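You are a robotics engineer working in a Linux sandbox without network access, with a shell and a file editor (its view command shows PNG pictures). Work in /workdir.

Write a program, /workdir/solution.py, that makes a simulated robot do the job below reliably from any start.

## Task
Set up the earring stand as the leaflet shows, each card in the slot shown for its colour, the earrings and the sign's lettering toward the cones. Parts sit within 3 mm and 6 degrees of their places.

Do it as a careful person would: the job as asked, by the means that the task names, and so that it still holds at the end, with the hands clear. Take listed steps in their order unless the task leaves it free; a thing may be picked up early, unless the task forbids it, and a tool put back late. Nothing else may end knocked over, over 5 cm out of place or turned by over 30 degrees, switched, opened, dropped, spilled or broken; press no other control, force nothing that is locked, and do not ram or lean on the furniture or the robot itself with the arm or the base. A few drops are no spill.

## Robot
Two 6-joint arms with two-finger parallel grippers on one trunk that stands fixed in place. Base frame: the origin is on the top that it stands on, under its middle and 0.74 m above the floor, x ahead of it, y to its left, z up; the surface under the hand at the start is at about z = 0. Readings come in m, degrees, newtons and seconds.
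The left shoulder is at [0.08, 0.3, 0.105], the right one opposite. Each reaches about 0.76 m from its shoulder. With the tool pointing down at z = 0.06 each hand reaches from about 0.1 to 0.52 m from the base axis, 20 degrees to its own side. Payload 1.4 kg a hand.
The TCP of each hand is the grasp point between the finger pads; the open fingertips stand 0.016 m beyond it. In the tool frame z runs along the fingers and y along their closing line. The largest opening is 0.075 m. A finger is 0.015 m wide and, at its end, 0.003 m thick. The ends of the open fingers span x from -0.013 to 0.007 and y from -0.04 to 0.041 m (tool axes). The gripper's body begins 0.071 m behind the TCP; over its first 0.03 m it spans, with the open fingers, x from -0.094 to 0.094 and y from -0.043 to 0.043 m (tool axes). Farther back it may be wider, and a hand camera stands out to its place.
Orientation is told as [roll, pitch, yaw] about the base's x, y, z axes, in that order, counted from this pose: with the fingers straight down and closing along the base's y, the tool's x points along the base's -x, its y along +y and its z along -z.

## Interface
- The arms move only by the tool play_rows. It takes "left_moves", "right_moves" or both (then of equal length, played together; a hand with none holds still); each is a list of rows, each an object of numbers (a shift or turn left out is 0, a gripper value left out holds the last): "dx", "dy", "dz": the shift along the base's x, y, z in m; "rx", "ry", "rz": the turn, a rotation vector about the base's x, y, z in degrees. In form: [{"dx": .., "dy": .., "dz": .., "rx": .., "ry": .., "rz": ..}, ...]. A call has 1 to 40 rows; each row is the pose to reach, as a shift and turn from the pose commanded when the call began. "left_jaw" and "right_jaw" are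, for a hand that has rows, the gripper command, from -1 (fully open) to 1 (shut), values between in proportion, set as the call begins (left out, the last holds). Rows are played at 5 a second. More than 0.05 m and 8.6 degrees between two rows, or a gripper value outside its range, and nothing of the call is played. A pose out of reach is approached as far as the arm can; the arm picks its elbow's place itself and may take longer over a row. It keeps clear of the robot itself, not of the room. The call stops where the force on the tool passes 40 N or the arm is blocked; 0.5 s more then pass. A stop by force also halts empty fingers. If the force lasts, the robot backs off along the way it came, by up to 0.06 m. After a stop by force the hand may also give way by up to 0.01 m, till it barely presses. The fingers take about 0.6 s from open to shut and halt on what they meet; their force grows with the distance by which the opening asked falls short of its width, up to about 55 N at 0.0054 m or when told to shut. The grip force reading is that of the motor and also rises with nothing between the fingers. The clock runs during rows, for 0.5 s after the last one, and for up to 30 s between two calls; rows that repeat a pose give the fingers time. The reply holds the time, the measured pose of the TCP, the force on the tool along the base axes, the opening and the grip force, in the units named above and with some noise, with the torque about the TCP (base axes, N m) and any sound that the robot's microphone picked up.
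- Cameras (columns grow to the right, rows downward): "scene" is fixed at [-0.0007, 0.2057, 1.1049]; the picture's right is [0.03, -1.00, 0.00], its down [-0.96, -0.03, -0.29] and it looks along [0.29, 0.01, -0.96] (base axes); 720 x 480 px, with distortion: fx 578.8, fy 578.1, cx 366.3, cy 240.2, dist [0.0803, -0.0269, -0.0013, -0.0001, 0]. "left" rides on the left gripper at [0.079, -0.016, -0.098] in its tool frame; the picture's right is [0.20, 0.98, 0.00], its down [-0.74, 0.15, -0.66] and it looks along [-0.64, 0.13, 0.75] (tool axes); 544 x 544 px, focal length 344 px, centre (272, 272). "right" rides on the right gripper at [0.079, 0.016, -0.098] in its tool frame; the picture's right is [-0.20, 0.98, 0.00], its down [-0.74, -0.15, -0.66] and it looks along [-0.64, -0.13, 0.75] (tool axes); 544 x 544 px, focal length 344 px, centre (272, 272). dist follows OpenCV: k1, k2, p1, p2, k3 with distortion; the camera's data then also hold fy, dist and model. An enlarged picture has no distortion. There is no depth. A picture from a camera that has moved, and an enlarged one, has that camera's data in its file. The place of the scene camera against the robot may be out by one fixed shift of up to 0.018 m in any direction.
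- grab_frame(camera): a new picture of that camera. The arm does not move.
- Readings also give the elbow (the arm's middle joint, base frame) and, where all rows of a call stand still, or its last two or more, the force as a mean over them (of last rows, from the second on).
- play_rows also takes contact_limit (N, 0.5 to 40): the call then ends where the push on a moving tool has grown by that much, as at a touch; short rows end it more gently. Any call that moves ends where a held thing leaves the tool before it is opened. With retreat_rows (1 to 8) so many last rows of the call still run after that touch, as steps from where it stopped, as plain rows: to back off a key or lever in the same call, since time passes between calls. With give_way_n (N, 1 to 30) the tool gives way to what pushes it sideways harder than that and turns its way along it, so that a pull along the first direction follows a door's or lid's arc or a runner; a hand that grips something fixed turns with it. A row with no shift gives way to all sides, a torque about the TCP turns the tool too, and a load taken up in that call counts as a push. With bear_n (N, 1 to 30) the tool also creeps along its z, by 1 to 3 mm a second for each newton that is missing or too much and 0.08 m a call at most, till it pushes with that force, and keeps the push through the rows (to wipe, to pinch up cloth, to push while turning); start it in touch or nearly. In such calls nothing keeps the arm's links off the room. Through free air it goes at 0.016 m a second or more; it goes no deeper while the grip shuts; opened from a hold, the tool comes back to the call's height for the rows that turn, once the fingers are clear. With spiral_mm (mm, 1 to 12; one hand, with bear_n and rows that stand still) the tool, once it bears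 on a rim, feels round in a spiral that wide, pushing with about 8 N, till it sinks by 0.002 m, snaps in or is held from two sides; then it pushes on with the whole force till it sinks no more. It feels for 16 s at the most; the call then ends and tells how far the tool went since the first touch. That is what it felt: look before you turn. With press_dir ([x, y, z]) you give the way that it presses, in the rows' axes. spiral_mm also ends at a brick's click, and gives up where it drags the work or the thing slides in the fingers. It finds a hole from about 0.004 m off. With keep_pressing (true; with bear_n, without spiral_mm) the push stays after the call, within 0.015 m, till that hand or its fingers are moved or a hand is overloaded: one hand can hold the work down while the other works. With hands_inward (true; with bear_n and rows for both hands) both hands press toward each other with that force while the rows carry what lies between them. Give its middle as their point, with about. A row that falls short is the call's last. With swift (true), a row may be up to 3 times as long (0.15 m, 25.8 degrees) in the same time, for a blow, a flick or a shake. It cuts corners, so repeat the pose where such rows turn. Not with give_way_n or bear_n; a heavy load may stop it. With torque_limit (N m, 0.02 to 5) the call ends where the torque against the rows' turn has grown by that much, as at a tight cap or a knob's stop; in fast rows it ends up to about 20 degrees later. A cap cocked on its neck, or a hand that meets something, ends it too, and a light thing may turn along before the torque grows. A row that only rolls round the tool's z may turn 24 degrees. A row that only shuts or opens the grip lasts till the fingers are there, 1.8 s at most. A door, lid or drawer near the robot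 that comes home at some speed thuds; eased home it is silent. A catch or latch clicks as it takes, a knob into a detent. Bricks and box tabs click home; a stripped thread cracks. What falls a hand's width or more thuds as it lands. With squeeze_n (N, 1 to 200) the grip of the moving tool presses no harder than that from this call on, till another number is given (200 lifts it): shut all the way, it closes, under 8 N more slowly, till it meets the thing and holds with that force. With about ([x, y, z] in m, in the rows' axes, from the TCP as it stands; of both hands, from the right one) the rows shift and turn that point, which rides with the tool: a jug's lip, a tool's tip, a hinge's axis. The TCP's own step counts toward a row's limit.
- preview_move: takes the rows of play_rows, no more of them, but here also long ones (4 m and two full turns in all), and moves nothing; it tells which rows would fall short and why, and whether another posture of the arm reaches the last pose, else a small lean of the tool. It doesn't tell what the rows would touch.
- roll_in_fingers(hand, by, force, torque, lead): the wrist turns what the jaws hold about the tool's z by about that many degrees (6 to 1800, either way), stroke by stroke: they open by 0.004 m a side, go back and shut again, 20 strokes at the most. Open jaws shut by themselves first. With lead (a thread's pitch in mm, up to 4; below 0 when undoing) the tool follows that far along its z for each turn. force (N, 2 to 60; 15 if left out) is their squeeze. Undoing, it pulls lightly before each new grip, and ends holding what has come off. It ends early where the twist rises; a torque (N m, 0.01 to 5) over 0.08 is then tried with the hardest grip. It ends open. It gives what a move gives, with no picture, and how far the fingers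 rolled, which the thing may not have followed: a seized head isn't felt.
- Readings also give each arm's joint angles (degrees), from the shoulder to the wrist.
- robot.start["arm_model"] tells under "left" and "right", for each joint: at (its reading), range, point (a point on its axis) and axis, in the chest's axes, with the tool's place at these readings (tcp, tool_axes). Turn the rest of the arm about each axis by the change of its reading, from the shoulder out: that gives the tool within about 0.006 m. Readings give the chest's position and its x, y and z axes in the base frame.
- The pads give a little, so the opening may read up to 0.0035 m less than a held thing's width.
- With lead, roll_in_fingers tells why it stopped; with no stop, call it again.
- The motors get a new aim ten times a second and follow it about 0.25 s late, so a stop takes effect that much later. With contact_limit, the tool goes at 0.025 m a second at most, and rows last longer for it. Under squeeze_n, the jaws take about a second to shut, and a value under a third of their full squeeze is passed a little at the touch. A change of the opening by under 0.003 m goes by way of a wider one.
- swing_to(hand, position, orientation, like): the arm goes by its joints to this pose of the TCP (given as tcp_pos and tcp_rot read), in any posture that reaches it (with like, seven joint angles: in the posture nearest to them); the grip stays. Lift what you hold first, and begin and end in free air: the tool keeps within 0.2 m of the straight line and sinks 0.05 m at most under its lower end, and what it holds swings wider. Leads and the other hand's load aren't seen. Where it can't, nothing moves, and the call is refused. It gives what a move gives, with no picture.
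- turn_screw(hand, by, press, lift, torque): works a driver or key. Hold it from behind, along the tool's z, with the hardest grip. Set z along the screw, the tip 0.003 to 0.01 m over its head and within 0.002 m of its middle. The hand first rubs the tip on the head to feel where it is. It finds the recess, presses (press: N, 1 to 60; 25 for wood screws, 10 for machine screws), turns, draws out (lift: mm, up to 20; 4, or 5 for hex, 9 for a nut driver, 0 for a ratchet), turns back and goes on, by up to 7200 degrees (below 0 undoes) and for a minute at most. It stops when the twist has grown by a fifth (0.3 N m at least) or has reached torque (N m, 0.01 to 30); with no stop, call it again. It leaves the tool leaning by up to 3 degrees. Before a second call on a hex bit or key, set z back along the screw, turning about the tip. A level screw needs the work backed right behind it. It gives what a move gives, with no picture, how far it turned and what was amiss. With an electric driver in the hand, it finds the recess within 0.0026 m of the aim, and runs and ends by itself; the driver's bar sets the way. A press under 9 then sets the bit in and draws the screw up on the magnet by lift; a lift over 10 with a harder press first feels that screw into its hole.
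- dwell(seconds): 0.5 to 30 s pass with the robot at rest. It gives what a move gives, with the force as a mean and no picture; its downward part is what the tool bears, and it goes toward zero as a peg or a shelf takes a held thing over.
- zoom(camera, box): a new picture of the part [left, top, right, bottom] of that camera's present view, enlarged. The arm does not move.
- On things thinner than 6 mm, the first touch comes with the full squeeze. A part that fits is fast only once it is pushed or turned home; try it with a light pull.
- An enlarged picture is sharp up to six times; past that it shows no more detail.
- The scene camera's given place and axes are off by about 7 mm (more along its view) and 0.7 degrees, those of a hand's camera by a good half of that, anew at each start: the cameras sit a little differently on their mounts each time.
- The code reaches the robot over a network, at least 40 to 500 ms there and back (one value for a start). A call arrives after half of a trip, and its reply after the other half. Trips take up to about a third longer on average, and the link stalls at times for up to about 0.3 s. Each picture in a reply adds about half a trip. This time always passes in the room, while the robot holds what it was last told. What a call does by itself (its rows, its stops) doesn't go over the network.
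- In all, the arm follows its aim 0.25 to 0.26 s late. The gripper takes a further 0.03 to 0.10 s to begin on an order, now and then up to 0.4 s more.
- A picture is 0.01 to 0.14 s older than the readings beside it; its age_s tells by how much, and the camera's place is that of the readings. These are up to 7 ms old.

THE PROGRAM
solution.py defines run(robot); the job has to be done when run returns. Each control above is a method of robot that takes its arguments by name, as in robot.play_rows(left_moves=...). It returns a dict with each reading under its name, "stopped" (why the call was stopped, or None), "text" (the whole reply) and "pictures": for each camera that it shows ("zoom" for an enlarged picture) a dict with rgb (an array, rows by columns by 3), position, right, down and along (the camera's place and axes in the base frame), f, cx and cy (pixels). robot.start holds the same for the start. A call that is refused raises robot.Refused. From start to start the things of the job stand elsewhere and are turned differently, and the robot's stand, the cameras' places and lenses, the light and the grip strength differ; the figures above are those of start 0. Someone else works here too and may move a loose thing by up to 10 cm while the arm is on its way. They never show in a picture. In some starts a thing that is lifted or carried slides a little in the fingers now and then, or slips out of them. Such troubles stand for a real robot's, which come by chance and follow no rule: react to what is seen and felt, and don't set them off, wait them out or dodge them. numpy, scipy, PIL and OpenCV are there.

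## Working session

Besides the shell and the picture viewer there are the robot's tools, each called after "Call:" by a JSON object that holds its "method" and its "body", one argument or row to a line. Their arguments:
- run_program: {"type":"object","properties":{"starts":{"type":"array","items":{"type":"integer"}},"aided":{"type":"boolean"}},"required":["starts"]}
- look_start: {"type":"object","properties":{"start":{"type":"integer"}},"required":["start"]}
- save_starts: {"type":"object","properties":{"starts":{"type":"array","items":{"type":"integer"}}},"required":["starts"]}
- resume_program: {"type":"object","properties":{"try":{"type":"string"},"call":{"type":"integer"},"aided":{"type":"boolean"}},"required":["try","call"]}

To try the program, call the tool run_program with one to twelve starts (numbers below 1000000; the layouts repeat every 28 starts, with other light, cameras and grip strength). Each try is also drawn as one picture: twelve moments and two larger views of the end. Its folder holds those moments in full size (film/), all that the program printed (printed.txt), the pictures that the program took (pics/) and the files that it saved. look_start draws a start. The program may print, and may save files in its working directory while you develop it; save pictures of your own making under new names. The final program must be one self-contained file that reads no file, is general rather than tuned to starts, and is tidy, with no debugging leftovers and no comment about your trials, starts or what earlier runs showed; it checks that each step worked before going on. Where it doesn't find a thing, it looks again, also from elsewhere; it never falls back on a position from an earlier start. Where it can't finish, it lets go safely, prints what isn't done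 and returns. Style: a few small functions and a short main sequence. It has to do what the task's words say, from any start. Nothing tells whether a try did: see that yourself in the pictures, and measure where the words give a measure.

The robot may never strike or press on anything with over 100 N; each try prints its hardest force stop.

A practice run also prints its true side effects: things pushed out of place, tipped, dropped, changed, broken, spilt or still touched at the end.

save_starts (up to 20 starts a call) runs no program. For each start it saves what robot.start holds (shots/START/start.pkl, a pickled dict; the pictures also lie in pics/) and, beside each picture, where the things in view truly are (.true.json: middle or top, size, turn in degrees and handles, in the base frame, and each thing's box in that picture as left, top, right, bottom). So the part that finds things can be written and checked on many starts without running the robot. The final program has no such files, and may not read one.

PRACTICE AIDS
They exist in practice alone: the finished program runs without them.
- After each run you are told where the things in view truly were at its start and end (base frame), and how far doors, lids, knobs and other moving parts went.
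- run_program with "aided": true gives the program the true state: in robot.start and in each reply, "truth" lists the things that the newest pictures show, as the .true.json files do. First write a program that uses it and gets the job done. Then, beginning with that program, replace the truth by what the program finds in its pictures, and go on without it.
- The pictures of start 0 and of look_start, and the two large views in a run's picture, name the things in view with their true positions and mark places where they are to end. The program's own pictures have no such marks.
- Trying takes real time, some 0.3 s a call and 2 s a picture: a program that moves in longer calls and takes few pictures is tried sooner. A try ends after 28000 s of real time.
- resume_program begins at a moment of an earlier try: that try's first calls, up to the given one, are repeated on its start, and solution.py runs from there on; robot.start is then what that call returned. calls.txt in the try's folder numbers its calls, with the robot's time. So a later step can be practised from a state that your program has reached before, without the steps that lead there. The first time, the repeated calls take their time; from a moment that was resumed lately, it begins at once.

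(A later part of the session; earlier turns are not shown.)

```bash
cd /workdir/src; cat p6_bench.py p7_act.py
```

```text
# ---------------------------------------------------------------- the bench

class Kind:
    """What all parts of a sort have in common: their grips, and how they go into a seat."""

    def __init__(self, shape, holds, mates, depth, turns, play, rub=(1.5, 4, 1.5, 6), tip=0, stands=False):
        self.filling, self.grips = shape.filling(0.014), grips(shape, *holds)
        self.mates, self.depth, self.rise = np.array(mates) * MM, depth * MM, (depth + 5) * MM
        self.turns, self.play, self.rub, self.tip, self.stands = turns, np.array(play), rub, tip, stands


def part_kinds():
    x, y, z = rot("z", 90), EYE, rot("x", 90)
    side_points = [(0, 48, h) for h in (152, 130, 108)] + [(0, 52, 85), (0, 52, 55), (0, 52, 25), (0, 30, 78), (0, 10, 70),
                                                           (0, -6, 78), (0, -6, 52), (0, -38, 24), (0, -54, 26), (0, 0, -6)]
    along = range(-100, 101, 20)
    card_points = [(a, 0, h) for a in (-16, 0, 16) for h in (62, 2)] + [(a, 0, h) for a in (-22, 22) for h in (57, 9)]
    leans = [(EYE, 0), (rot("x", 4), 1), (rot("x", -4), 1)]
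    return {
        "side": Kind(SIDE, [(x, 6, 0, side_points, 0)], [(0, -47.5, -15), (0, 42.5, -15)], 15, [(EYE, 0)],
                     (0.4, 0.7, 0.3, 0.3, 1, 0.4), (4, 6, 8), 5),
        "rail": Kind(RAIL, [(y, 22, 0, [(a, 0, h) for a in along for h in (21, 5)], 0),
                            (z, 26, 2, [(a, b, 13) for a in along for b in (-8, 8)], 0),
                            *[(rot("x", skew), 27, 15, [(a, -skew / 7, 25) for a in along], 3) for skew in (-20, 20)]],
                     [(a, 0, 0) for a in SIDE_X], 15, [(EYE, 0), (rot("z", 180), 0)], (0.8, 0.6, 0.5, 1, 0.2, 0.3), stands=True),
        "card": Kind(CARDS["red"], [(y, 1.5, 0, card_points, 0),
                                    *[(x, 48, 4, [(0, 0, h) for h in (20, 40, 56)], back) for back in (0, 11)],
                                    (z, 64, 5, [(0, 0, 32)], 11)],
                     [(-24, 0, 0), (24, 0, 0)], 12, leans, (1, 0.7, 0.5, 4, 0.4, 1)),
        "sign": Kind(SIGN, [(y, 4, 0, [(a, 0, h) for a in range(-120, 121, 20) for h in (40, 8)], 0),
                            *[(z, 48, 4, [(a, 0, 24) for a in along], back) for back in (0, 11)]],
                     [(a, 0, 0) for a in SIDE_X], 20, [(EYE, 0)], (0.8, 0.5, 0.5, 2, 0.2, 0.3)),
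        "cone": Kind(CONE, [(rot("z", a), width, cost, [(0, 0, h)], back) for a in range(0, 180, 10)
                            for h, back, width, cost in ((11, 6, 28, 0), (11, 10, 28, 0.5), (9, 12.5, 28, 2), (17, 12.5, 28, 2), (28, 12, 23, 4))],
                     [(0, 0, 0)], 14, [(rot("z", a), 0) for a in range(0, 360, 20)], (1, 1, 0.3, 0.5, 0.5, 0), stands=True),
    }


FIXTURES = Shape((None, [lathe([(60, 0), (60, 60), (32, 110)])] + [box((15, 105), span(y, 204), (0, 14)) for y in (-300, 300)]))
FLAT = Guess(EYE, (8, 8, 0.05, 0.02, 0.02, 3))
RAIL_RESTS = [Guess(EYE, (5, 5, 3, 1.5, 1.5, 2))]
CONE_RESTS = [Guess(EYE, (4, 4, 2, 0.3, 0.3, 0)), Guess(shift(z=0.016) @ rot("x", 104), (4, 4, 2, 3, 3, 8))]


class Bench:
    """The robot and the things before it."""

    def __init__(self, robot):
        self.robot, self.belief, self.things = robot, Belief(), []
        self.arms = [Arm(self.belief, name, robot.start) for name in ("left", "right")]
        for arm in self.arms:
            q = random_postures(120000)
            tools = joint_frames(arm.side, q)[-1]
            near = (abs(tools[:, :3, 3] - [0.3, 0, 0.27]) < [0.15, 0.16, 0.15]).all(1)
            arm.offers = q[near], tools[near]
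        self.overview = robot.start["pictures"]["scene"]
        self.camera = Thing(self.belief, "scene").put(None, camera_pose(self.overview), (9, 9, 13, 0.7, 0.7, 0.7))
        self.fence = Thing(self.belief, "fence").put(None, EYE, np.zeros(6))
        self.table = self.add("table", TABLE).put(None, EYE, np.zeros(6))
        self.add("fixtures", FIXTURES).put(None, EYE, np.zeros(6))
        self.plinth = self.add("plinth", PLINTH, [FLAT])
        self.card_board, self.part_board, self.leaflet = [
            self.add(name, shape, [FLAT], headings=(-130, -50))
            for name, shape in (("card board", CARD_BOARD), ("part board", PART_BOARD), ("leaflet", LEAFLET))]
        kinds = part_kinds()
        self.sides, self.rails, self.cones = [
            [self.add(name, shape, rests, kinds[name]) for _ in range(2)]
            for name, shape, rests in (("side", SIDE, []), ("rail", RAIL, RAIL_RESTS), ("cone", CONE, CONE_RESTS))]
        self.sign = self.add("sign", SIGN, [], kinds["sign"])
        self.cards = {colour: self.add(colour + " card", shape, [], kinds["card"]) for colour, shape in CARDS.items()}
        self.parts = [thing for thing in self.things if thing.kind]
        self.stock_racks()

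    def add(self, name, shape, rests=(), kind=None, headings=(-360, 360)):
        thing = Thing(self.belief, name, shape)
        thing.rests, thing.kind, thing.headings = rests, kind, headings
        thing.lift, thing.seat, thing.failures, thing.trusted = 0.018, None, [], False
        self.things.append(thing)
        return thing

    def stock_racks(self):
        """Expects the parts in the slots of the boards' racks."""
        for side, x in zip(self.sides, (-0.075, 0.069)):
            side.put(self.part_board, shift(x, 0.109, 0.027) @ rot("z", 90), (0.5, 2.5, 0.4, 0.3, 1.5, 0.5)).lift = 0.021
        self.sign.put(self.part_board, shift(0, 0.039, 0.009), (1.5, 0.7, 0.3, 2, 0.2, 0.5))
        for card, place in zip(self.cards.values(), box(CARD_X, (-5, 75), [12]) * MM):
            card.put(self.card_board, shift(*place), (1, 1, 0.3, 4, 0.3, 1))

    def placed(self):
        return [thing for thing in self.things if thing.found()]

    def other(self, arm):
        return self.arms[arm is self.arms[0]]

# ---------------------------------------------------------------- moving

def play(bench, arm, poses, **options):
    """Sends the tool through these poses, given as the motors would read them."""
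    while poses:
        rows = change(arm.aim, np.array(poses[:40])) / [1, 1, 1, RAD, RAD, RAD]
        rows = rows[np.logical_and.accumulate(norm(rows[:, 3:], axis=1) < 150)]
        moves = [dict(zip(("dx", "dy", "dz", "rx", "ry", "rz"), map(float, row))) for row in rows]
        try:
            reply = bench.robot.play_rows(**{arm.name + "_moves": moves}, **options)
        except bench.robot.Refused as refusal:
            raise Trouble(f"a move was refused: {refusal}")
        for each in bench.arms:
            each.read(reply)
        arm.aim, poses = poses[len(rows) - 1], poses[len(rows):]
        short = "out of reach" in reply["text"]
        if short or reply["stopped"]:
            arm.aim = arm.reading
            arm.barred += [arm.q] * short
            raise Trouble(f"the {arm.name} arm was stopped: {reply['stopped'] or 'out of reach'}")


def drive(bench, arm, postures, touching=False):
    """Goes through postures, leading each joint by as much as its friction has been found to hold it back."""
    lean, commands = np.zeros(6), []
    if joint_room(postures).min() < -1.5:
        raise Trouble("the goal is out of reach")
    for before, posture in zip([arm.q, *postures], postures):
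        lean = np.clip(lean + (posture - before) / 0.12, -1, 1)
        commands.append(posture + arm.bias + arm.friction * lean)
    poses = list(joint_frames(arm.side, np.array(commands))[-1])
    play(bench, arm, line(arm.aim, poses[0], 0.04) + poses[1:])
    if not touching and arm.q[2] < 140:
        short = np.clip(postures[-1] - arm.q, -0.7, 0.7)
        arm.bias += 0.3 * short
        arm.friction = np.clip(arm.friction + 0.1 * short * lean, 0.05, 0.8)


def set_jaws(bench, arm, opening, **options):
    play(bench, arm, [arm.aim], **{arm.name + "_jaw": float(np.clip(1 - 2 * opening / FULL_OPENING, -1, 1))}, **options)


def follow(bench, arm, path, gaps):
    """Goes along a path of postures, slowly at its ends and where it is narrow."""
    lengths = norm(np.diff(path, axis=0) * JOINT_REACH, axis=1) + 1e-6
    run = np.cumsum(lengths)
    stride = np.clip(np.r_[0.008, gaps[1:-1], 0.008], 0.006, 0.04)[1:]
    stride = (stride + 0.35 * abs(run[:, None] - run)).min(1).clip(None, 0.01 + 0.5 * run)
    tools = joint_frames(arm.side, path)[-1]
    steps = change(tools[:-1], tools[1:])
    effort = np.maximum.reduce([lengths / stride, norm(steps[:, :3], axis=1) / 0.04, norm(steps[:, 3:], axis=1) / (7 * RAD)])
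    clock = np.r_[0, np.cumsum(effort)]
    ticks = np.linspace(0, clock[-1], int(clock[-1]) + 2)[1:]
    drive(bench, arm, np.transpose([np.interp(ticks, clock, joint) for joint in path.T]))


def line(A, B, stride):
    step = change(A, B)
    count = int(max(norm(step[:3]) / stride, norm(step[3:]) / min(5 * stride, 8 * RAD))) + 1
    return [changed(A, step * (i + 1) / count) for i in range(count)]


def travel(bench, arm, goal, short=0.0):
    """Goes to a posture by a free way, or stops that much short of it."""
    if joint_room(goal) < 0:
        raise NoWay("the goal is out of reach")
    path, gaps = find_path(bench, arm, goal)
    k = norm((path - goal) * JOINT_REACH, axis=1) >= short
    count = np.flatnonzero(k)[-1] + 1 if k.any() else 0
    if count > 1:
        follow(bench, arm, path[:count], gaps[:count])


def glide(bench, arm, T, touching=False):
    """Moves the tool slowly and straight to pose T."""
    drive(bench, arm, arm.solve(np.array(line(arm.pose(), T, 0.006))), touching)


def off_by(A, B, points):
    return apply(A, points) - apply(B, points)


def settle(bench, arm, T, points, within, tries=4):
    """Corrects until these points of the tool are within so much of where pose T has them."""
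    for _ in range(tries):
        error = norm(off_by(arm.pose(), T, points) * [1, 1, 0.4], axis=1).max()
        if error < within:
            break
        glide(bench, arm, T)
    return norm(off_by(arm.pose(), T, points), axis=1).max()


def step_back(bench, arm):
    """Takes the hand a little way from what it is near."""
    clearance = gauge(bench, arm, load_points(arm))
    path = exits(clearance, arm, arm.q)[0].path
    if len(path) > 1:
        follow(bench, arm, path, clearance(path))


def park(bench, arm, points=None, goal=None):
    """Folds the arm up: so that the scene camera sees these points, or else far from the stand and the other arm's goal."""
    q = np.array([[arm.side * heading, *fold, 0, 0] for heading in range(-60, 91, 15)
                  for fold in ((-70, 150, 20), (-25, 85, 70), (0, 60, 70))], float)
    middles, radii = arm.spheres(q)
    costs = abs(q[:, 0]) / 2000 + (q[:, 1] + 70) / 450 - 0.15 * (norm(q - arm.q, axis=1) < 10)
    costs -= 20 * gauge(bench, arm, load_points(arm), bench.arms[:2 * (points is None)])(q)
    if points is None:
        other = bench.other(arm)
        others, widths = other.spheres(np.array([other.q, other.q if goal is None else goal]))
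        gaps = np.array([(cdist(each[2:], others.reshape(-1, 3)) - radii[2:, None] - np.tile(widths, 2)).min() for each in middles])
        costs += 50 * (0.06 - gaps).clip(0, None) + (q[:, 0] * arm.side < -30)
        costs -= norm(middles[:, LINKS, :2] - bench.plinth.pose()[:2, 3], axis=1).clip(0, 0.5)
    else:
        costs += [2 * behind(bench.camera.pose()[:3, 3], each, radii + 0.01, points).mean() for each in middles]
    for posture in q[np.argsort(costs)[:3]]:
        try:
            return travel(bench, arm, posture) if norm(posture - arm.q) > 10 else None
        except NoWay:
            continue
```

```bash
cd /workdir/src; cat p8_find.py
```

```text
# ---------------------------------------------------------------- looking for things

UP = np.array([0, 0, 1.0])


def hand_view(bench, arm):
    picture = bench.robot.grab_frame(camera=arm.name)["pictures"][arm.name]
    return View(picture, arm.camera, bench.things + arm.fingers, bench.arms)


def scene_view(bench, point, radius):
    """An enlarged picture of the scene camera around a point."""
    whole = View(bench.overview, bench.camera, [], [])
    point = apply(inv(bench.camera.pose()), np.array([point]))[0]
    half = whole.size / 2 * np.clip(2 * radius * whole.f / point[2] / whole.size[1], 1 / 6, 1)
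    middle = np.clip(whole.project(point), half, whole.size - half)
    picture = bench.robot.zoom(camera="scene", box=[int(v) for v in (*(middle - half), *(middle + half))])["pictures"]["zoom"]
    return View(picture, bench.camera, bench.things + [finger for arm in bench.arms for finger in arm.fingers], bench.arms)


def wider_doubts(bench, thing):
    """How far a thing may have slid: in the fingers, in its seat or rack, or on the table."""
    if thing.parent in bench.arms:
        return (6, 0.5, 6, 1, 8, 1), (3, 1, 3, 10, 5, 10), (20, 0.5, 20, 1, 20, 1)
    return [(3, 3, 6, 4, 4, 2) if thing.parent else (8, 8, 0.1, 0.1, 0.1, 6)]


def observe(bench, view, *wanted):
    """Corrects the belief by a picture. Tells for each thing that should show how well it matched."""
    belief, known = bench.belief, [thing for thing in bench.placed() if thing.eyes and thing is not bench.leaflet]
    match = align(view, known) if known else {}
    for thing in filter(Thing.found, wanted):
        if thing not in known or match.get(thing, 1) < GOOD_MATCH:
            match.update(align(view, [thing]))
        for spread in wider_doubts(bench, thing):
            if match.get(thing, 1) < 0.85:
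                before = belief.saved()
                thing.doubt(spread)
                quality = align(view, [thing]).get(thing, 0)
                if quality > max(0.72, match[thing] + 0.15):
                    match[thing] = quality
                else:
                    belief.x, belief.cov = before
    for thing, quality in match.items():
        thing.eyes += [view.eye()] * int(quality > GOOD_MATCH)
    return match


def vantage(bench, arm, points, distance, toward, unlike):
    """A free posture from which the hand's camera has a good view of these points, from a new side; and its cost."""
    q = random_postures(60000)
    cameras = arm.base.pose() @ joint_frames(arm.side, q)[-1] @ arm.camera.pivot
    target, eyes = np.mean(points, 0), cameras[:, :3, 3]
    local = np.einsum("nji,nj->ni", cameras[:, :3, :3], target - eyes)
    slopes, sight = local[:, :2] / np.maximum(local[:, 2:], 1e-3), (eyes - target) / norm(local, axis=1, keepdims=True)
    costs = 4 * norm(slopes - [0, -0.3], axis=1) + 5 * abs(np.log(np.maximum(local[:, 2], 1e-3) / distance))
    costs += 1.5 * norm((q - arm.q) * JOINT_REACH, axis=1) - 4 * sight @ toward + np.clip(q[:, 2] - 135, 0, None) / 10
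    for eye in unlike:
        costs += np.clip(3 - norm(eyes - eye, axis=1) / 0.05, 0, None)
    k = np.argsort(costs)[:600]
    k = k[gauge(bench, arm, load_points(arm))(q[k]) >= 0.03][:25]
    for i in k:
        costs[i] += 6 * hidden(bench, eyes[i], points).mean()
    return (q[k[costs[k].argmin()]], costs[k].min()) if len(k) else (None, np.inf)


def hidden(bench, eye, points):
    """Which of the points have something well before them, seen from the eye."""
    depth = np.full(len(points), np.inf)
    for thing in bench.placed():
        back = inv(thing.pose())
        depth = np.minimum(depth, thing.shape.cast((back @ np.r_[eye, 1])[:3], (points - eye) @ back[:3, :3].T)[0])
    return (1 - depth) * norm(points - eye, axis=1) > 0.03


def look_at(bench, points, distance, toward=UP, unlike=(), arms=None):
    """A view of these points by the camera of the free hand that is placed best for it."""
    options = [(*vantage(bench, arm, points, distance, toward, unlike), arm) for arm in arms or bench.arms if not arm.load]
    q, _, arm = min(options, key=lambda option: option[1], default=(None,) * 3)
    if q is None:
        raise NoWay("no place to look from was found")
    travel(bench, arm, q)
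    return hand_view(bench, arm)


def close_view(bench, thing, unlike):
    """A view of a thing's broad face from close by; the place that it is taken from is added to unlike."""
    sizes = thing.shape.high - thing.shape.low
    face = thing.pose()[:3, sizes.argmin()] * (np.ptp(np.sort(sizes)[:2]) > 0.02)
    face *= np.sign(face @ (-bench.plinth.pose()[:3, 1] if thing.seat else [-1, 0, 1]))
    view = look_at(bench, apply(thing.pose(), thing.shape.grid[::4]), 0.17 + 0.45 * sizes.max(), 0.7 * UP + 0.6 * face, unlike)
    unlike.append(view.eye())
    return view


def inspect(bench, thing):
    """Looks at a thing from up to three sides. Tells whether it is where it is thought to be."""
    unlike, misses = [], 0
    for _ in range(3):
        match = observe(bench, close_view(bench, thing, unlike), thing).get(thing)
        if match and match > 0.7:
            return True
        misses += match is not None and 1 + (match < 0.4)
        if misses >= 2:
            break
    return False


def looks(bench, middle, spread, radius):
    """Views by the scene camera and by the hands' cameras, always of the likely places that have been seen least."""
    spots = box(np.linspace(0.04, 0.62, 16), np.linspace(-0.48, 0.66, 30), [0.025])
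    needs = np.outer([1, 0.3], np.exp(-(((spots[:, :2] - middle[:2]) / spread) ** 2).sum(1) / 2) + 0.02)
    near, unlike = cdist(spots, spots) < radius, []
    while True:
        by_hand, k = np.unravel_index(np.argmax(needs ** 2 @ near), needs.shape)
        odds = needs[by_hand] * near[k]
        area = rng.choice(spots, 100, p=odds / odds.sum())
        needs[by_hand, near[k]] *= 0.6
        try:
            for arm in bench.arms[:2 - 2 * by_hand]:
                park(bench, arm, area)
            view = look_at(bench, area, 0.2 + radius / 2, unlike=unlike) if by_hand else scene_view(bench, area.mean(0), radius)
        except Trouble as trouble:
            print("Looking elsewhere:", trouble)
            view = scene_view(bench, area.mean(0), radius)
        unlike.append(view.eye())
        shows = view.inside(view.project(apply(inv(view.camera.pose()), spots)), 30) & ~view.blocked(spots, 0.01) & near[k]
        needs[:, shows] *= np.where(np.arange(2) == by_hand, 0.3, 0.7)[:, None]
        yield view


def search(bench, things, middle, spread, radius):
    """Looks for things till each has been spotted in one picture and then seen plainly from close by."""
    wide, spotted, unlike, near_misses = looks(bench, middle, spread, radius), [], [], np.full((1, 3), np.inf)
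    for _ in range(40):
        if not spotted:
            view = next(wide)
            observe(bench, view)
            spotted = spot(view, [thing for thing in things if not thing.found()])
        else:
            thing = spotted.pop(0)
            view = close_view(bench, thing, unlike)
            match = observe(bench, view, *dict.fromkeys((thing, bench.leaflet))).get(thing, 0)
            earlier = np.sum(norm(near_misses - thing.middle(), axis=1) < 0.015)
            if match < max(0.84 - 0.06 * earlier, 0.7) or overlaps(view, thing, thing.pose()):
                near_misses = np.vstack([near_misses] + [thing.middle()] * int(match > GOOD_MATCH))
                guess, thing.pivot = Guess(thing.pose(), thing.rests[0].spread), None
                spotted += spot(view, [thing], [guess])
        if not spotted and all(thing.found() for thing in things):
            return
    for thing in spotted:
        thing.pivot = None
    raise Trouble("not found: " + ", ".join(thing.name for thing in things if not thing.found()))


def fence_off(bench, unseen):
    """Keeps the arms off the walls and the next table, and above the height of whatever hasn't been seen yet."""
    if bench.card_board.found():
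        x, y = bench.card_board.pose()[:2, 3] / MM
        blocks = [((x + 395, 999), ALL, ALL), (ALL, (y + 880, 999), ALL), (ALL, (-999, y - 330), (0, 80))]
    else:
        blocks = [((660, 999), ALL, ALL), (ALL, (520, 999), ALL)]
    blocks += [((near, 999), ALL, (-99, height)) for near, height in ((-999, 0), (130, 70), (380, 250)) if height <= unseen]
    bench.fence.shape = Shape((None, [box(*block) for block in blocks] + [lathe([(30, 0), (30, 1000)])]))


def wake(bench, arm):
    """Learns from the fingers how the camera sits on the hand, and draws the arm up and back."""
    backdrop = Thing(bench.belief, "backdrop", Shape((GREY, [box(ALL, ALL, (300, 310))]))).put(arm, EYE, np.zeros(6))
    align(View(bench.robot.start["pictures"][arm.name], arm.camera, arm.fingers + [backdrop], []), arm.fingers)
    for goal in (arm.q + [0, -25, 20, -2, 0, 0], np.array([0, -25, 85, 70, 0, 0])):
        path = straight(arm.q, goal)
        follow(bench, arm, path, np.full(len(path), 0.03))


def calibrate(bench, arm, board):
    """Learns the arm's errors by looking at the plinth and a board from several postures."""
    unlike = []
    park(bench, bench.other(arm))
    for thing in (board, bench.plinth, bench.plinth, board):
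        view = look_at(bench, apply(thing.pose(), box(span(0, 0.16), span(0, 0.16), [0.02])), 0.28, unlike=unlike, arms=[arm])
        observe(bench, view)
        unlike.append(view.eye())


def colour_costs(view, cards):
    """How badly each card's colour, in any light, fits what shows at each card's place."""
    gains, costs = np.linspace(-1.2, 1, 23), np.zeros((len(cards), len(cards)))
    lights = np.outer(np.exp(gains), (1, 0.95, 0.86))
    lit = np.log(np.minimum(np.array([card.shape.colour for card in cards])[:, None] * lights, 255) + 15)
    for place, card in enumerate(cards):
        points = apply(card.pose(), box(np.linspace(-20, 20, 9), [0], np.linspace(16, 60, 9)) * MM)
        local = apply(inv(view.camera.pose()), points)
        pixels, slant = view.project(local), (view.eye() - card.middle()) @ card.pose()[:3, 1] / local[0, 2]
        k = view.inside(pixels) & ~view.blocked(points) & (abs(view.render(view.scene(), pixels)[0] - local[:, 2]) < 0.004)
        if k.sum() > 20 and abs(slant) > 0.3:
            seen = np.log(np.median(sample(view.image, pixels[k]), axis=0) + 15)
            costs[:, place] = (((lit - seen) ** 2).sum(2) / 0.09 ** 2 + ((gains + 0.2) / 0.5) ** 2).min(1)
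    return costs.clip(0, 20)


def assign(costs):
    """The cheapest place for each row, and by how much the next best assignment is dearer."""
    rows, places = linear_sum_assignment(costs)
    barred = [costs + 1e6 * np.outer(rows == row, rows == place) for row, place in zip(rows, places)]
    return places, min(each[linear_sum_assignment(each)].sum() for each in barred) - costs[rows, places].sum()


def sort_cards(bench):
    """Tells by their colours which card stands where in the racks; in glare, their backs tell more than their fronts."""
    board, cards, costs, unlike = bench.card_board, list(bench.cards.values()), np.zeros((8, 8)), []
    for count, side in enumerate((-1, 0, 1, -1, 1, 0, 1, -1)):
        toward = 0.7 * (UP + side * board.pose()[:3, 1])
        view = look_at(bench, np.array([card.middle() for card in cards]), 0.27, toward, unlike) if side else scene_view(bench, board.middle(), 0.13)
        unlike.append(view.eye())
        if observe(bench, view, board).get(board, 0) > GOOD_MATCH:
            costs += colour_costs(view, cards)
        places, margin = assign(costs)
        if count and margin > 15 - 2 * count:
            for card, pivot in zip(cards, [cards[place].pivot for place in places]):
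                card.pivot = pivot
            return observe(bench, view, *cards)
    raise Trouble("the cards' colours couldn't be told apart")


def plain_view(bench, thing, radius):
    """A view of a thing by the scene camera, with the arms out of the way."""
    for arm in bench.arms:
        park(bench, arm, apply(thing.pose(), thing.shape.grid))
    return scene_view(bench, thing.middle(), radius)


def survey(bench):
    """Finds everything on the table."""
    for arm in bench.arms:
        wake(bench, arm)
    fence_off(bench, 250)
    search(bench, [bench.plinth, bench.part_board, bench.card_board, bench.leaflet], (0.35, 0.1), (0.15, 0.4), 0.45)
    fence_off(bench, 70)
    face_right(plain_view(bench, bench.plinth, 0.2), bench.plinth)
    calibrate(bench, bench.arms[1], bench.card_board)
    sort_cards(bench)
    calibrate(bench, bench.arms[0], bench.part_board)
    view = close_view(bench, bench.sides[0], [])
    observe(bench, view, *bench.sides, bench.sign)
    for side in bench.sides:
        face_right(view, side)
    search(bench, bench.rails, bench.part_board.middle(), 0.25, 0.3)
    search(bench, bench.cones, bench.card_board.middle(), 0.25, 0.2)
    fence_off(bench, 0)
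```

```bash
cd /workdir/src; cat p9_job.py
```

```text
# ---------------------------------------------------------------- handling a part

FINGERTIPS = np.array([[0, 0, 0.016], [-0.02, 0, -0.01]])


def best_opening(bench, arm, q, width):
    """The opening around a part that leaves the fingers most room."""
    openings = np.minimum(width + np.array([0.005, 0.008, 0.012, 0.018, 0.026]), FULL_OPENING)
    gaps = gauge(bench, arm, skip=bench.arms + [arm.load])(np.tile(q, (len(openings), 1)), openings)
    return openings[np.argmax(np.minimum(gaps, (openings - width) / 2) + 0.05 * openings)]


def expect(bench, view, *things):
    """Corrects the belief by a picture, which must not show that one of these things has gone."""
    match = observe(bench, view, *things)
    for thing in things:
        if match.get(thing, 1) < (0.45 if thing.parent else GOOD_MATCH) and not thing.trusted:
            raise Trouble(f"the {thing.name} isn't where it was")


def holds(arm, width):
    """Whether the opening fits a part of that width; a card is too thin for it to tell."""
    return 0.6 * width - 0.0015 < arm.opening < width + 0.003


def check_load(bench, arm):
    """Learns from a picture how the load lies in the fingers, and makes sure that it is still there."""
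    part = arm.load
    match = holds(arm, arm.width) and observe(bench, hand_view(bench, arm), part).get(part, 1)
    if not holds(arm, arm.width) or match < 0.45 and arm.opening < 0.0005:
        arm.load, part.last, part.pivot, part.parent = None, part.middle(), None, None
        raise Trouble(f"the {part.name} isn't in the hand")


def take(bench, part, arm, grip):
    """Closes the hand on the part, wherever that is."""
    def goal():
        return part.pose() @ grip.pose

    set_jaws(bench, arm, best_opening(bench, arm, arm.solve(goal()), grip.width))
    lookout = arm.solve(goal() @ shift(y=-0.028 * arm.side, z=-0.055))
    if joint_room(lookout) > 2 and gauge(bench, arm)(lookout[None])[0] > 0.012:
        travel(bench, arm, lookout)
    else:
        travel(bench, arm, arm.solve(goal()), short=0.06)
    expect(bench, hand_view(bench, arm), part)
    travel(bench, arm, arm.solve(goal()))
    if not part.parent:
        expect(bench, hand_view(bench, arm), part)
    if settle(bench, arm, goal(), FINGERTIPS, 0.0012, 3) > 0.005:
        raise Trouble(f"the hand didn't get to the {part.name}")
    off = change(EYE, inv(arm.pose()) @ goal()) * [1, 0, 1, 0, 1, 0]
    part.trusted = False
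    set_jaws(bench, arm, 0, squeeze_n=40)
    if not holds(arm, grip.width):
        raise Trouble(f"the hand missed the {part.name}")
    part.put(arm, twist(off), (1, 0.4, 1, 0.7, 1.5, 0.7), inv(grip.pose))
    arm.load, arm.width = part, grip.width


def let_go(bench, arm):
    opening = best_opening(bench, arm, arm.q, max(arm.opening, arm.width))
    arm.load = None
    set_jaws(bench, arm, opening)
    step_back(bench, arm)


def pick_up(bench, part, step):
    park(bench, bench.other(step.arm), goal=step.arm.solve(part.pose() @ step.grip.pose))
    take(bench, part, step.arm, step.grip)
    glide(bench, step.arm, shift(z=part.lift) @ step.arm.pose())
    check_load(bench, step.arm)


def hand_over(bench, part, step):
    giver = part.parent
    park(bench, step.arm, goal=step.meeting)
    travel(bench, giver, step.meeting)
    part.doubt((0.7, 0.1, 0.7, 0.2, 1, 0.2))
    take(bench, part, step.arm, step.grip)
    let_go(bench, giver)


def occupant(bench, seat):
    return next((part for part in bench.parts if part.seat is seat), None)


def seat_pose(bench, part, seat):
    """Where the part belongs, given how its supports truly stand."""
    pose, supports = bench.plinth.pose() @ seat.pose, [occupant(bench, support) for support in seat.supports]
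    if not supports or None in supports:
        return pose
    mates = apply(pose, part.kind.mates)
    moves = np.array([apply(thing.pose() @ inv(thing.frame() @ thing.rest), mate[None])[0] - mate for thing, mate in zip(supports, mates)])
    across = mates[1] - mates[0]
    return changed(pose, np.r_[moves.mean(0), np.cross(across, moves[1] - moves[0]) / (across @ across)])


def tipping(mates, degrees):
    """Raises the second of two mating points about the first."""
    axis = np.cross(mates[-1] - mates[0], [0, 0, 1])
    return changed(shift(*mates[0]), np.r_[0, 0, 0, axis / (norm(axis) + 1e-9) * degrees * RAD]) @ shift(*-mates[0])


def insert(bench, part, seat, turn):
    """Rubs the held part into its seat in small circles; a long tab goes in corner first."""
    arm, kind = part.parent, part.kind
    mates = apply(inv(arm.pose()) @ part.pose(), kind.mates)

    def tool(height, aside=(0, 0), tip=0, inward=0):
        lean = shift(*inward * (corners[-1] - corners[0])) @ tipping(corners, tip)
        return shift(z=height) @ seat_pose(bench, part, seat) @ shift(*aside) @ lean @ turn @ inv(part.pose()) @ arm.pose()

    def heights():
        return off_by(part.pose(), seat_pose(bench, part, seat) @ turn, kind.mates)[:, 2]

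    def look():
        check_load(bench, arm)
        expect(bench, scene_view(bench, part.middle(), 0.17), bench.plinth)

    def rub(rim, radius, tip):
        t = np.linspace(0, 1, 24 if radius > 2 else 10 if radius > 1 else 5)
        angles = np.arange(len(t)) + rng.random() * 7
        circle = np.c_[np.cos(angles), np.sin(angles) * (1 - 0.13 * tip)] * np.interp(t, [0, 0.15, 0.55, 0.8, 1], [0, 1, 1, 0.3, 0])[:, None]
        poses = [tool(max(rim - np.interp(u, [0, 0.15, 0.6, 1], [-1, 2, 6, 8]) * MM, -0.004), radius * MM * aside,
                      tip * np.interp(u, [0.7, 0.9], [1, 0]), tip / 100 * np.interp(u, [0.5, 0.7, 0.9, 1], [1, -1, -1, 0]))
                 for u, aside in zip(t, circle)]
        drive(bench, arm, arm.solve(np.array(poses)), touching=True)
        return heights().mean() < rim - 0.0045

    corners = kind.mates[np.argsort(norm(mates, axis=1))]
    if joint_room(arm.solve(tool(kind.rise, tip=kind.tip))) < 3:
        corners = corners[::-1]
    park(bench, bench.other(arm), goal=arm.solve(tool(kind.rise)))
    travel(bench, arm, arm.solve(tool(kind.rise)), short=0.025)
    part.doubt((0.7, 0.1, 0.7, 0.2, 1, 0.2))
    look()
    travel(bench, arm, arm.solve(tool(kind.rise, tip=kind.tip, inward=kind.tip / 100)))
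    rim = kind.depth
    for attempt in range(8):
        if attempt % 2 == 0:
            look()
        settle(bench, arm, tool(rim + 0.004, tip=kind.tip, inward=kind.tip / 100), mates, 0.001, 2)
        sinking = rub(rim, kind.rub[attempt % len(kind.rub)], kind.tip)
        while sinking and heights().max() > 0.001:
            sinking = rub(heights().mean(), 1, 0)
        part.doubt((0.7, 0.1, 0.7, 0.2, 1, 0.2))
        if heights().max() < 0.0025:
            check_load(bench, arm)
            if heights().max() < 0.004:
                return
        rim = kind.depth if kind.tip else min(kind.depth, heights().max() + 0.002)
        glide(bench, arm, shift(z=rim + 0.004 - heights().mean()) @ arm.pose(), touching=True)
    raise Trouble(f"the {part.name} didn't go in")


def confirm_seat(bench, part, view):
    """Makes sure that the part sits in its seat: by this view, or else by up to three views from close by."""
    unlike = []
    for count in range(4):
        match = observe(bench, close_view(bench, part, unlike) if count else view, part).get(part, 0)
        off = off_by(part.pose(), seat_pose(bench, part, part.seat), part.kind.mates)
        if match > 0.75 - 0.04 * count and norm(off, axis=1).max() < 0.003:
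            return
        if count < 3:
            part.put(bench.plinth, part.seat.pose, part.kind.play)
    part.seat = None
    raise Trouble(f"the {part.name} doesn't sit in its place")


def set_down(bench, part, seat, turn):
    arm = part.parent
    insert(bench, part, seat, turn)
    part.put(bench.plinth, seat.pose, part.kind.play)
    part.seat, part.lift = seat, part.kind.rise
    let_go(bench, arm)
    confirm_seat(bench, part, hand_view(bench, arm))


# ---------------------------------------------------------------- the job

def relocate(bench, thing):
    """Makes sure of a thing's place, and looks for it if it has gone."""
    if thing.found():
        thing.last = thing.middle()
        thing.trusted = inspect(bench, thing) and norm(thing.middle() - thing.last) < 0.005
        if thing.trusted:
            return
    thing.pivot, thing.lift = None, 0.018
    search(bench, [thing], thing.last, 0.1, 0.17 + 0.4 * norm(thing.shape.high - thing.shape.low))


def recover(bench, part):
    """Brings the hands and the belief back into a known state after trouble."""
    for arm in bench.arms:
        if arm.load and arm.load.parent is arm:
            with suppress(Trouble):
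                check_load(bench, arm)
        if not arm.load or arm.load.parent is not arm:
            let_go(bench, arm)
    for arm in sorted(bench.arms, key=lambda arm: bool(arm.load)):
        park(bench, arm)
    if observe(bench, scene_view(bench, bench.plinth.middle(), 0.25), bench.plinth).get(bench.plinth, 0) < 0.75:
        relocate(bench, bench.plinth)
    if part.parent not in bench.arms:
        relocate(bench, part)


def choose(bench, options):
    """The part that is in a hand, or else one that is easy to mount, with its open seats and its route."""
    held = [option for option in options if option[0].parent in bench.arms]
    plans = []
    for part, seats in held or sorted(options, key=lambda option: len(option[0].failures)):
        plans.append((part, seats, *(plan_route(bench, part, seats) if part.found() else (None, None, np.inf))))
        if plans[-1][-1] < (5 if len(options) < 3 else 25):
            break
    return min(plans, key=lambda plan: plan[-1])[:-1]


def mount(bench, part, seats, route, ending):
    """Takes the part along its route and into a seat, or to a spare place where it can be gripped better."""
    step = None
    try:
        if not route:
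            raise Trouble(f"no way to its place was found for the {part.name}")
        step = route[0]
        if part.parent not in bench.arms:
            pick_up(bench, part, step)
        for step in route[1:]:
            hand_over(bench, part, step)
        set_down(bench, part, *ending)
    except Trouble:
        part.failures += [(step.arm, step.grip.pose)] if step else []
        recover(bench, part)
        raise
    if not any(part.seat is seat for seat in seats):
        lay(part, part.pose(), part.rests[0].spread).seat = None


def leaflet_steps(bench):
    """The steps that the leaflet shows, each as its parts with the seats that they may take."""
    sides = [Seat(shift(x * MM, 0.0225, 0.022)) for x in SIDE_X]
    pegs = [Seat(shift(x * MM, -0.066, 0.022)) for x in PEG_X]
    lower, upper = Seat(shift(0, -0.0155, 0.047), sides), Seat(shift(0, 0.0325, 0.097), sides)
    rows = (upper, ("yellow", "blue", "orange", "black")), (lower, ("red", "white", "green", "pink"))
    return [[(side, sides) for side in bench.sides],
            *[[(rail, [seat]) for rail in bench.rails] for seat in (lower, upper)],
            *[[(bench.cards[colour], [Seat(rail.pose @ shift(x * MM, 0, 0.014), [rail, rail])]) for colour, x in zip(colours, CARD_X)]
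              for rail, colours in rows],
            [(bench.sign, [Seat(shift(0, 0.0705, 0.1795), sides)])],
            [(cone, pegs) for cone in bench.cones]]


def open_options(bench, step):
    options = [(part, [seat for seat in seats if not occupant(bench, seat)]) for part, seats in step if not part.seat]
    return [option for option in options if option[1]]


def carry_out(bench, step):
    for _ in range(len(step) + 12):
        try:
            if open_options(bench, step):
                mount(bench, *choose(bench, open_options(bench, step)))
        except Trouble as trouble:
            print("Trying again:", trouble)
    if open_options(bench, step):
        raise Trouble("a step couldn't be finished")


def run(robot):
    bench = Bench(robot)
    try:
        survey(bench)
        for step in leaflet_steps(bench):
            carry_out(bench, step)
        for arm in bench.arms:
            park(bench, arm)
    except Trouble as trouble:
        print("Giving up:", trouble)
    missing = [part.name for part in bench.parts if not part.seat]
    print("Not done: " + ", ".join(missing) if missing else "The stand is set up.")
```

```bash
cd /workdir; cd src; cat debug.py overlay.py; cat ed.py lg.sh; ls
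```

```text
# ================= DEBUG
import pickle, time, traceback
np.set_printoptions(precision=1, suppress=True, linewidth=200)
DBG = dict(n=0, goal=None, views=[], t0=time.time(), calls=0)
LOG = open('log.txt', 'w')
def log(*a): __import__('builtins').print('[%d|%.0f|%.0f]' % (DBG['calls'], time.time() - DBG['t0'], time.process_time()), *a, flush=True, file=LOG)
def _wrap(name, before=None, after=None):
    f = globals()[name]
    def g(*a, **k):
        if before: before(*a, **k)
        r = f(*a, **k)
        if after: after(r, *a, **k)
        return r
    globals()[name] = g
def _rel(b):
    if not DBG['goal']: return ''
    part, seat, turn = DBG['goal']
    S = seat_pose(b, part, seat); X = inv(S) @ part.pose() @ inv(turn)
    return 'rel %s' % (change(EYE, X) / UNITS)
def _obs(m, b, view, *wanted):
    DBG['n'] += 1; DBG['calls'] += 1
    cv2.imwrite('ov%03d.jpg' % DBG['n'], overlay(view, [t for t in b.placed() if t is not b.table]), [1, 88])
    DBG['views'].append(dict(n=DBG['n'], png=cv2.imencode('.jpg', view.image.astype(np.uint8), [1, 96])[1], f=view.f, c=view.centre, T=view.camera.pose(), cam=view.camera.name,
        things=[(t.name, t.pose(), t.parent.name if t.parent else None) for t in view.things if t.found()], spheres=[a.spheres() for a in b.arms]))
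    log('  ov%d' % DBG['n'], view.camera.name, ' '.join('%s%s%.0f' % ('*' * (t in wanted), t.name[:4], x * 100) for t, x in m.items()), _rel(b))
_wrap('observe', after=_obs)
_drive = drive
def drive(b, arm, postures, touching=False):
    try: _drive(b, arm, postures, touching)
    finally:
        r = DBG['reply']; T = joint_frames(arm.side, postures[-1])[-1]
        log('    ', arm.name[0], len(postures), traceback.extract_stack()[-2].name, 'err', change(T, arm.reading)[:3] / MM, 'F', r[arm.name + '_wrist_force'], 'op %.1f' % (arm.opening * 1e3), _rel(b), r['stopped'] or '', *[l for l in r['text'].split('\n') if not any(l.startswith(k) for k in ('time', 'left_', 'right_', 'chest', 'left joints', 'right joints'))])
def _sj(r, b, arm, o, **k): log('     jaws', arm.name[0], '%.1f -> %.1f' % (o * 1e3, arm.opening * 1e3), DBG['reply'][arm.name + '_gripper_force'])
_wrap('set_jaws', after=_sj)
_read = Arm.read
def _rd(self, reply): DBG['reply'] = reply; DBG['calls'] += self.side > 0 and self.q is not None; _read(self, reply)
Arm.read = _rd
def _ins(b, part, seat, turn): DBG['goal'] = part, seat, turn; log('INSERT', part.name)
_wrap('insert', before=_ins)
def _tk(b, part, arm, grip): DBG['goal'] = None; log('fric', arm.friction * 10, 'bias', arm.bias * 10); log('TAKE', part.name, arm.name, 'at', grip.pose[:3, 3] * 1e3, 'z', grip.pose[:3, 2], 'x', grip.pose[:3, 0])
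_wrap('take', before=_tk)

def _vt(t):
    T = t.pose(); return '%s yaw %.0f up %.2f' % (t.middle() * 1e3, np.degrees(np.arctan2(T[1, 0], T[0, 0])), T[2, 2])
_spot = spot
def spot(view, things, guesses=()):
    r = _spot(view, things, guesses); log('   spotted', *[t.name + ' ' + _vt(t) for t in r]); return r
_wrap('best_fit', after=lambda r, v, t, g: log('     fit', t.name, '%.2f' % r.score))
_wrap('assign', after=lambda r, c: log('   assign', r))
_wrap('inspect', after=lambda r, b, t, *a: log('   inspected', t.name, r, _vt(t)))
_wrap('sort_cards', after=lambda r, b: log('CARDS', [c for c in sorted(b.cards, key=lambda c: (b.cards[c].pivot[1, 3], b.cards[c].pivot[0, 3]))]))
_wrap('plan_route', after=lambda r, b, p, s: log('ROUTE', p.name, r[0] and [x.arm.name for x in r[0]], '%.1f' % r[2]))
def _rec(b, p): DBG['goal'] = None; log('RECOVER', p.name, traceback.format_exc()[-700:])
_wrap('recover', before=_rec)
_print = print
def print(*a, **k):
    _print(*a, **k)
    if 'file' not in k: log('PRINT', *a)
def _sv(r, b):
    for t in [b.plinth] + b.rails + b.cones: log('FOUND', t.name, _vt(t))
    log('SURVEYED')
    if globals().get('ONLY_SURVEY'): raise Trouble('survey only')
_wrap('survey', after=_sv)
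_run = run
def run(robot):
    try: _run(robot)
    except Exception: log(traceback.format_exc()); _print(traceback.format_exc()[-600:])
    pickle.dump(DBG['views'], open('views.pkl', 'wb'))
def overlay(view, things, s=1.5):
    im = cv2.resize((255 * (view.image[..., ::-1] / 255.) ** 0.7).astype(np.uint8), None, fx=s, fy=s, interpolation=cv2.INTER_CUBIC)
    scene = view.scene(); things = [t for t in things if t in scene]
    e = outline(view, scene, things, 5)
    if len(e.points):
        r, w = measure(view, e, contrast(view, scene, e, 1.5), 2)
        for u, a, b in zip(e.pixels, r, w):
            cv2.circle(im, tuple(int(x) for x in ((u + 0.5) * s - 0.5) * 16), 16, (0, 255, 0) if b > 0.2 and abs(a) < 1 else (0, 0, 255), -1, cv2.LINE_AA, 4)
    return im
def sub(f,a,b):
    s=open(f).read();assert s.count(a)==1,(f,a,s.count(a));open(f,'w').write(s.replace(a,b))
def between(f,a,b,new):
    s=open(f).read();i=s.index(a);j=s.index(b,i) if b else len(s);open(f,'w').write(s[:i]+new+s[j:])
#!/bin/bash
# lg.sh run from to [width]
sed -n "$2,$3p" /workdir/runs/$1/log.txt | grep -v -E "^  File|^    [~^a-z]|^$|fric" | cut -c1-${4:-170} | sed 's/^\[\([0-9]*\)|[0-9]*|[0-9]*\]  */\1 /'
build.sh
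cb.py
cone.py
debug.py
dims.py
ed.py
fake.py
fr.py
hb.py
hb.sh
hv.py
leaf.py
lg.sh
overlay.py
p1_geometry.py
p2_kit.py
p3_world.py
p4_vision.py
p5_plan.py
p6_bench.py
p7_act.py
p8_find.py
p9_job.py
seat.py
sim.py
sv.py
t1.py
t2.py
t3.py
t4.py
td.py
truth.py
vb.py
views.pkl
vo.py
vw.py
why.py
why2.py
x5.py
x6.py
xcommon.py
xs.py
```

```bash
cd /workdir; ls runs/018_start42 | head -20; grep -n -i "out of reach" runs/018_start42/log.txt | head -5 | cut -c1-600; n=$(grep -n -i "out of reach" runs/018_start42/log.txt | head -1 | cut -d: -f1); src/lg.sh 018_start42 $((n-25)) $((n+6)) 260
```

```text
calls.txt
film
film.png
log.txt
ov001.jpg
ov002.jpg
ov003.jpg
ov004.jpg
ov005.jpg
ov006.jpg
ov007.jpg
ov008.jpg
ov009.jpg
ov010.jpg
ov011.jpg
ov012.jpg
ov013.jpg
ov014.jpg
ov015.jpg
ov016.jpg
188:[146|943|134]      l 44 follow err [-263.   284.9   93.6] F [-0.3, 0.1, 0.4] op 22.1   left hand out of reach, approached as far as the arm can: row 26 (row 26: the arm can't take that pose from this posture; short by 0.013 m and 1.0 degrees)
199:    raise Trouble(f"the {arm.name} arm was stopped: {reply['stopped'] or 'out of reach'}")
200:<run_path>.Trouble: the left arm was stopped: out of reach
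205:[149|1313|303] PRINT Trying again: the left arm was stopped: out of reach
123 l 37 follow err [-0.6  0.1 -1.2] F [1.0, 0.2, -1.1] op 21.9 rel [ 12.4 -11.7  42.9  -3.1  -4.3   0.1] 
124 ov47 left plin95 card54 side100 *rail77 cone53 oran100 rel [ 12.7 -12.2  43.3  -3.5  -4.1   0.1]
125 ov48 scene *plin97 card86 part98 side100 side91 rail96 cone41 sign100 oran100 blac95 gree95 pink66 rel [ 12.6 -12.2  43.3  -3.4  -4.1   0.1]
126 l 4 follow err [-0.9 -0.4 -0.3] F [0.1, -0.4, -0.3] op 21.9 rel [ 0.2 -0.8 19.6  0.   0.2  0. ] 
127 ov49 left plin98 card57 side87 *rail75 cone98 cone79 rel [ 0.3 -0.9 19.5 -0.1  0.2  0.1]
128 ov50 scene *plin90 card89 part90 side100 side92 rail85 cone82 sign100 oran94 blac91 gree100 rel [ 0.3 -0.8 19.5 -0.   0.2  0.1]
129 l 1 glide err [ 0.3 -1.2  0.7] F [0.8, -0.5, -0.3] op 21.9 rel [ 1.5 -0.2 19.6  0.1 -0.  -0.5] 
130 l 1 glide err [-0.5  0.5 -1.9] F [-0.8, 0.3, -1.3] op 21.9 rel [-0.1 -0.8 17.4 -0.1 -0.   0.2] 
131 l 10 rub err [-0.5 -0.2  0.2] F [0.5, -1.0, 0.3] op 21.9 rel [-0.5  0.2  7.   0.1  0.1  0.1] 
132 l 5 rub err [-0.2  0.   1.6] F [0.3, -0.2, 0.1] op 21.9 rel [-0.1  0.   0.6  0.3 -0.1 -0.2] 
133 ov51 left plin90 card51 side43 *rail71 cone100 rel [-0.2  0.3  0.5  0.3 -0.1 -0.1]
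134 jaws l 48.0 -> 47.6 0.1
135 l 6 follow err [0.8 1.2 0.2] F [0.1, -0.3, -0.4] op 47.6 rel [ 0.  -0.1 -0.   0.  -0.   0. ] 
136 ov52 left plin94 card77 side65 oran99 *rail83 rel [-0.3  0.3  0.1  0.2  0.  -0.2]
136 ROUTE rail ['left', 'right'] 10.2
136 TAKE rail left at [-80.   0.  21.] z [ 0.5  0.  -0.9] x [ 0.9 -0.   0.5]
137 jaws l 40.0 -> 39.7 0.0
139 l 43 follow err [0.3 0.9 0.4] F [0.0, 0.5, 1.4] op 39.7  
140 ov53 left part32 *rail98 
141 l 8 follow err [-0.8  0.1  0.5] F [0.6, -0.1, 0.4] op 39.7  
142 ov54 left part100 *rail73 
143 jaws l 0.0 -> 22.1 41.0
144 l 3 glide err [ 1.   3.2 -3.9] F [-0.5, -1.0, -0.4] op 22.1  
145 ov55 left part100 *rail85 
146 l 44 follow err [-263.   284.9   93.6] F [-0.3, 0.1, 0.4] op 22.1   left hand out of reach, approached as far as the arm can: row 26 (row 26: the arm can't take that pose from this posture; short by 0.013 m and 1.0 degrees)
146 RECOVER rail on.py", line 1262, in follow
         ~~~~~~^^^^^^^^^^^^^^^^^^^^^^^^^^^^
```

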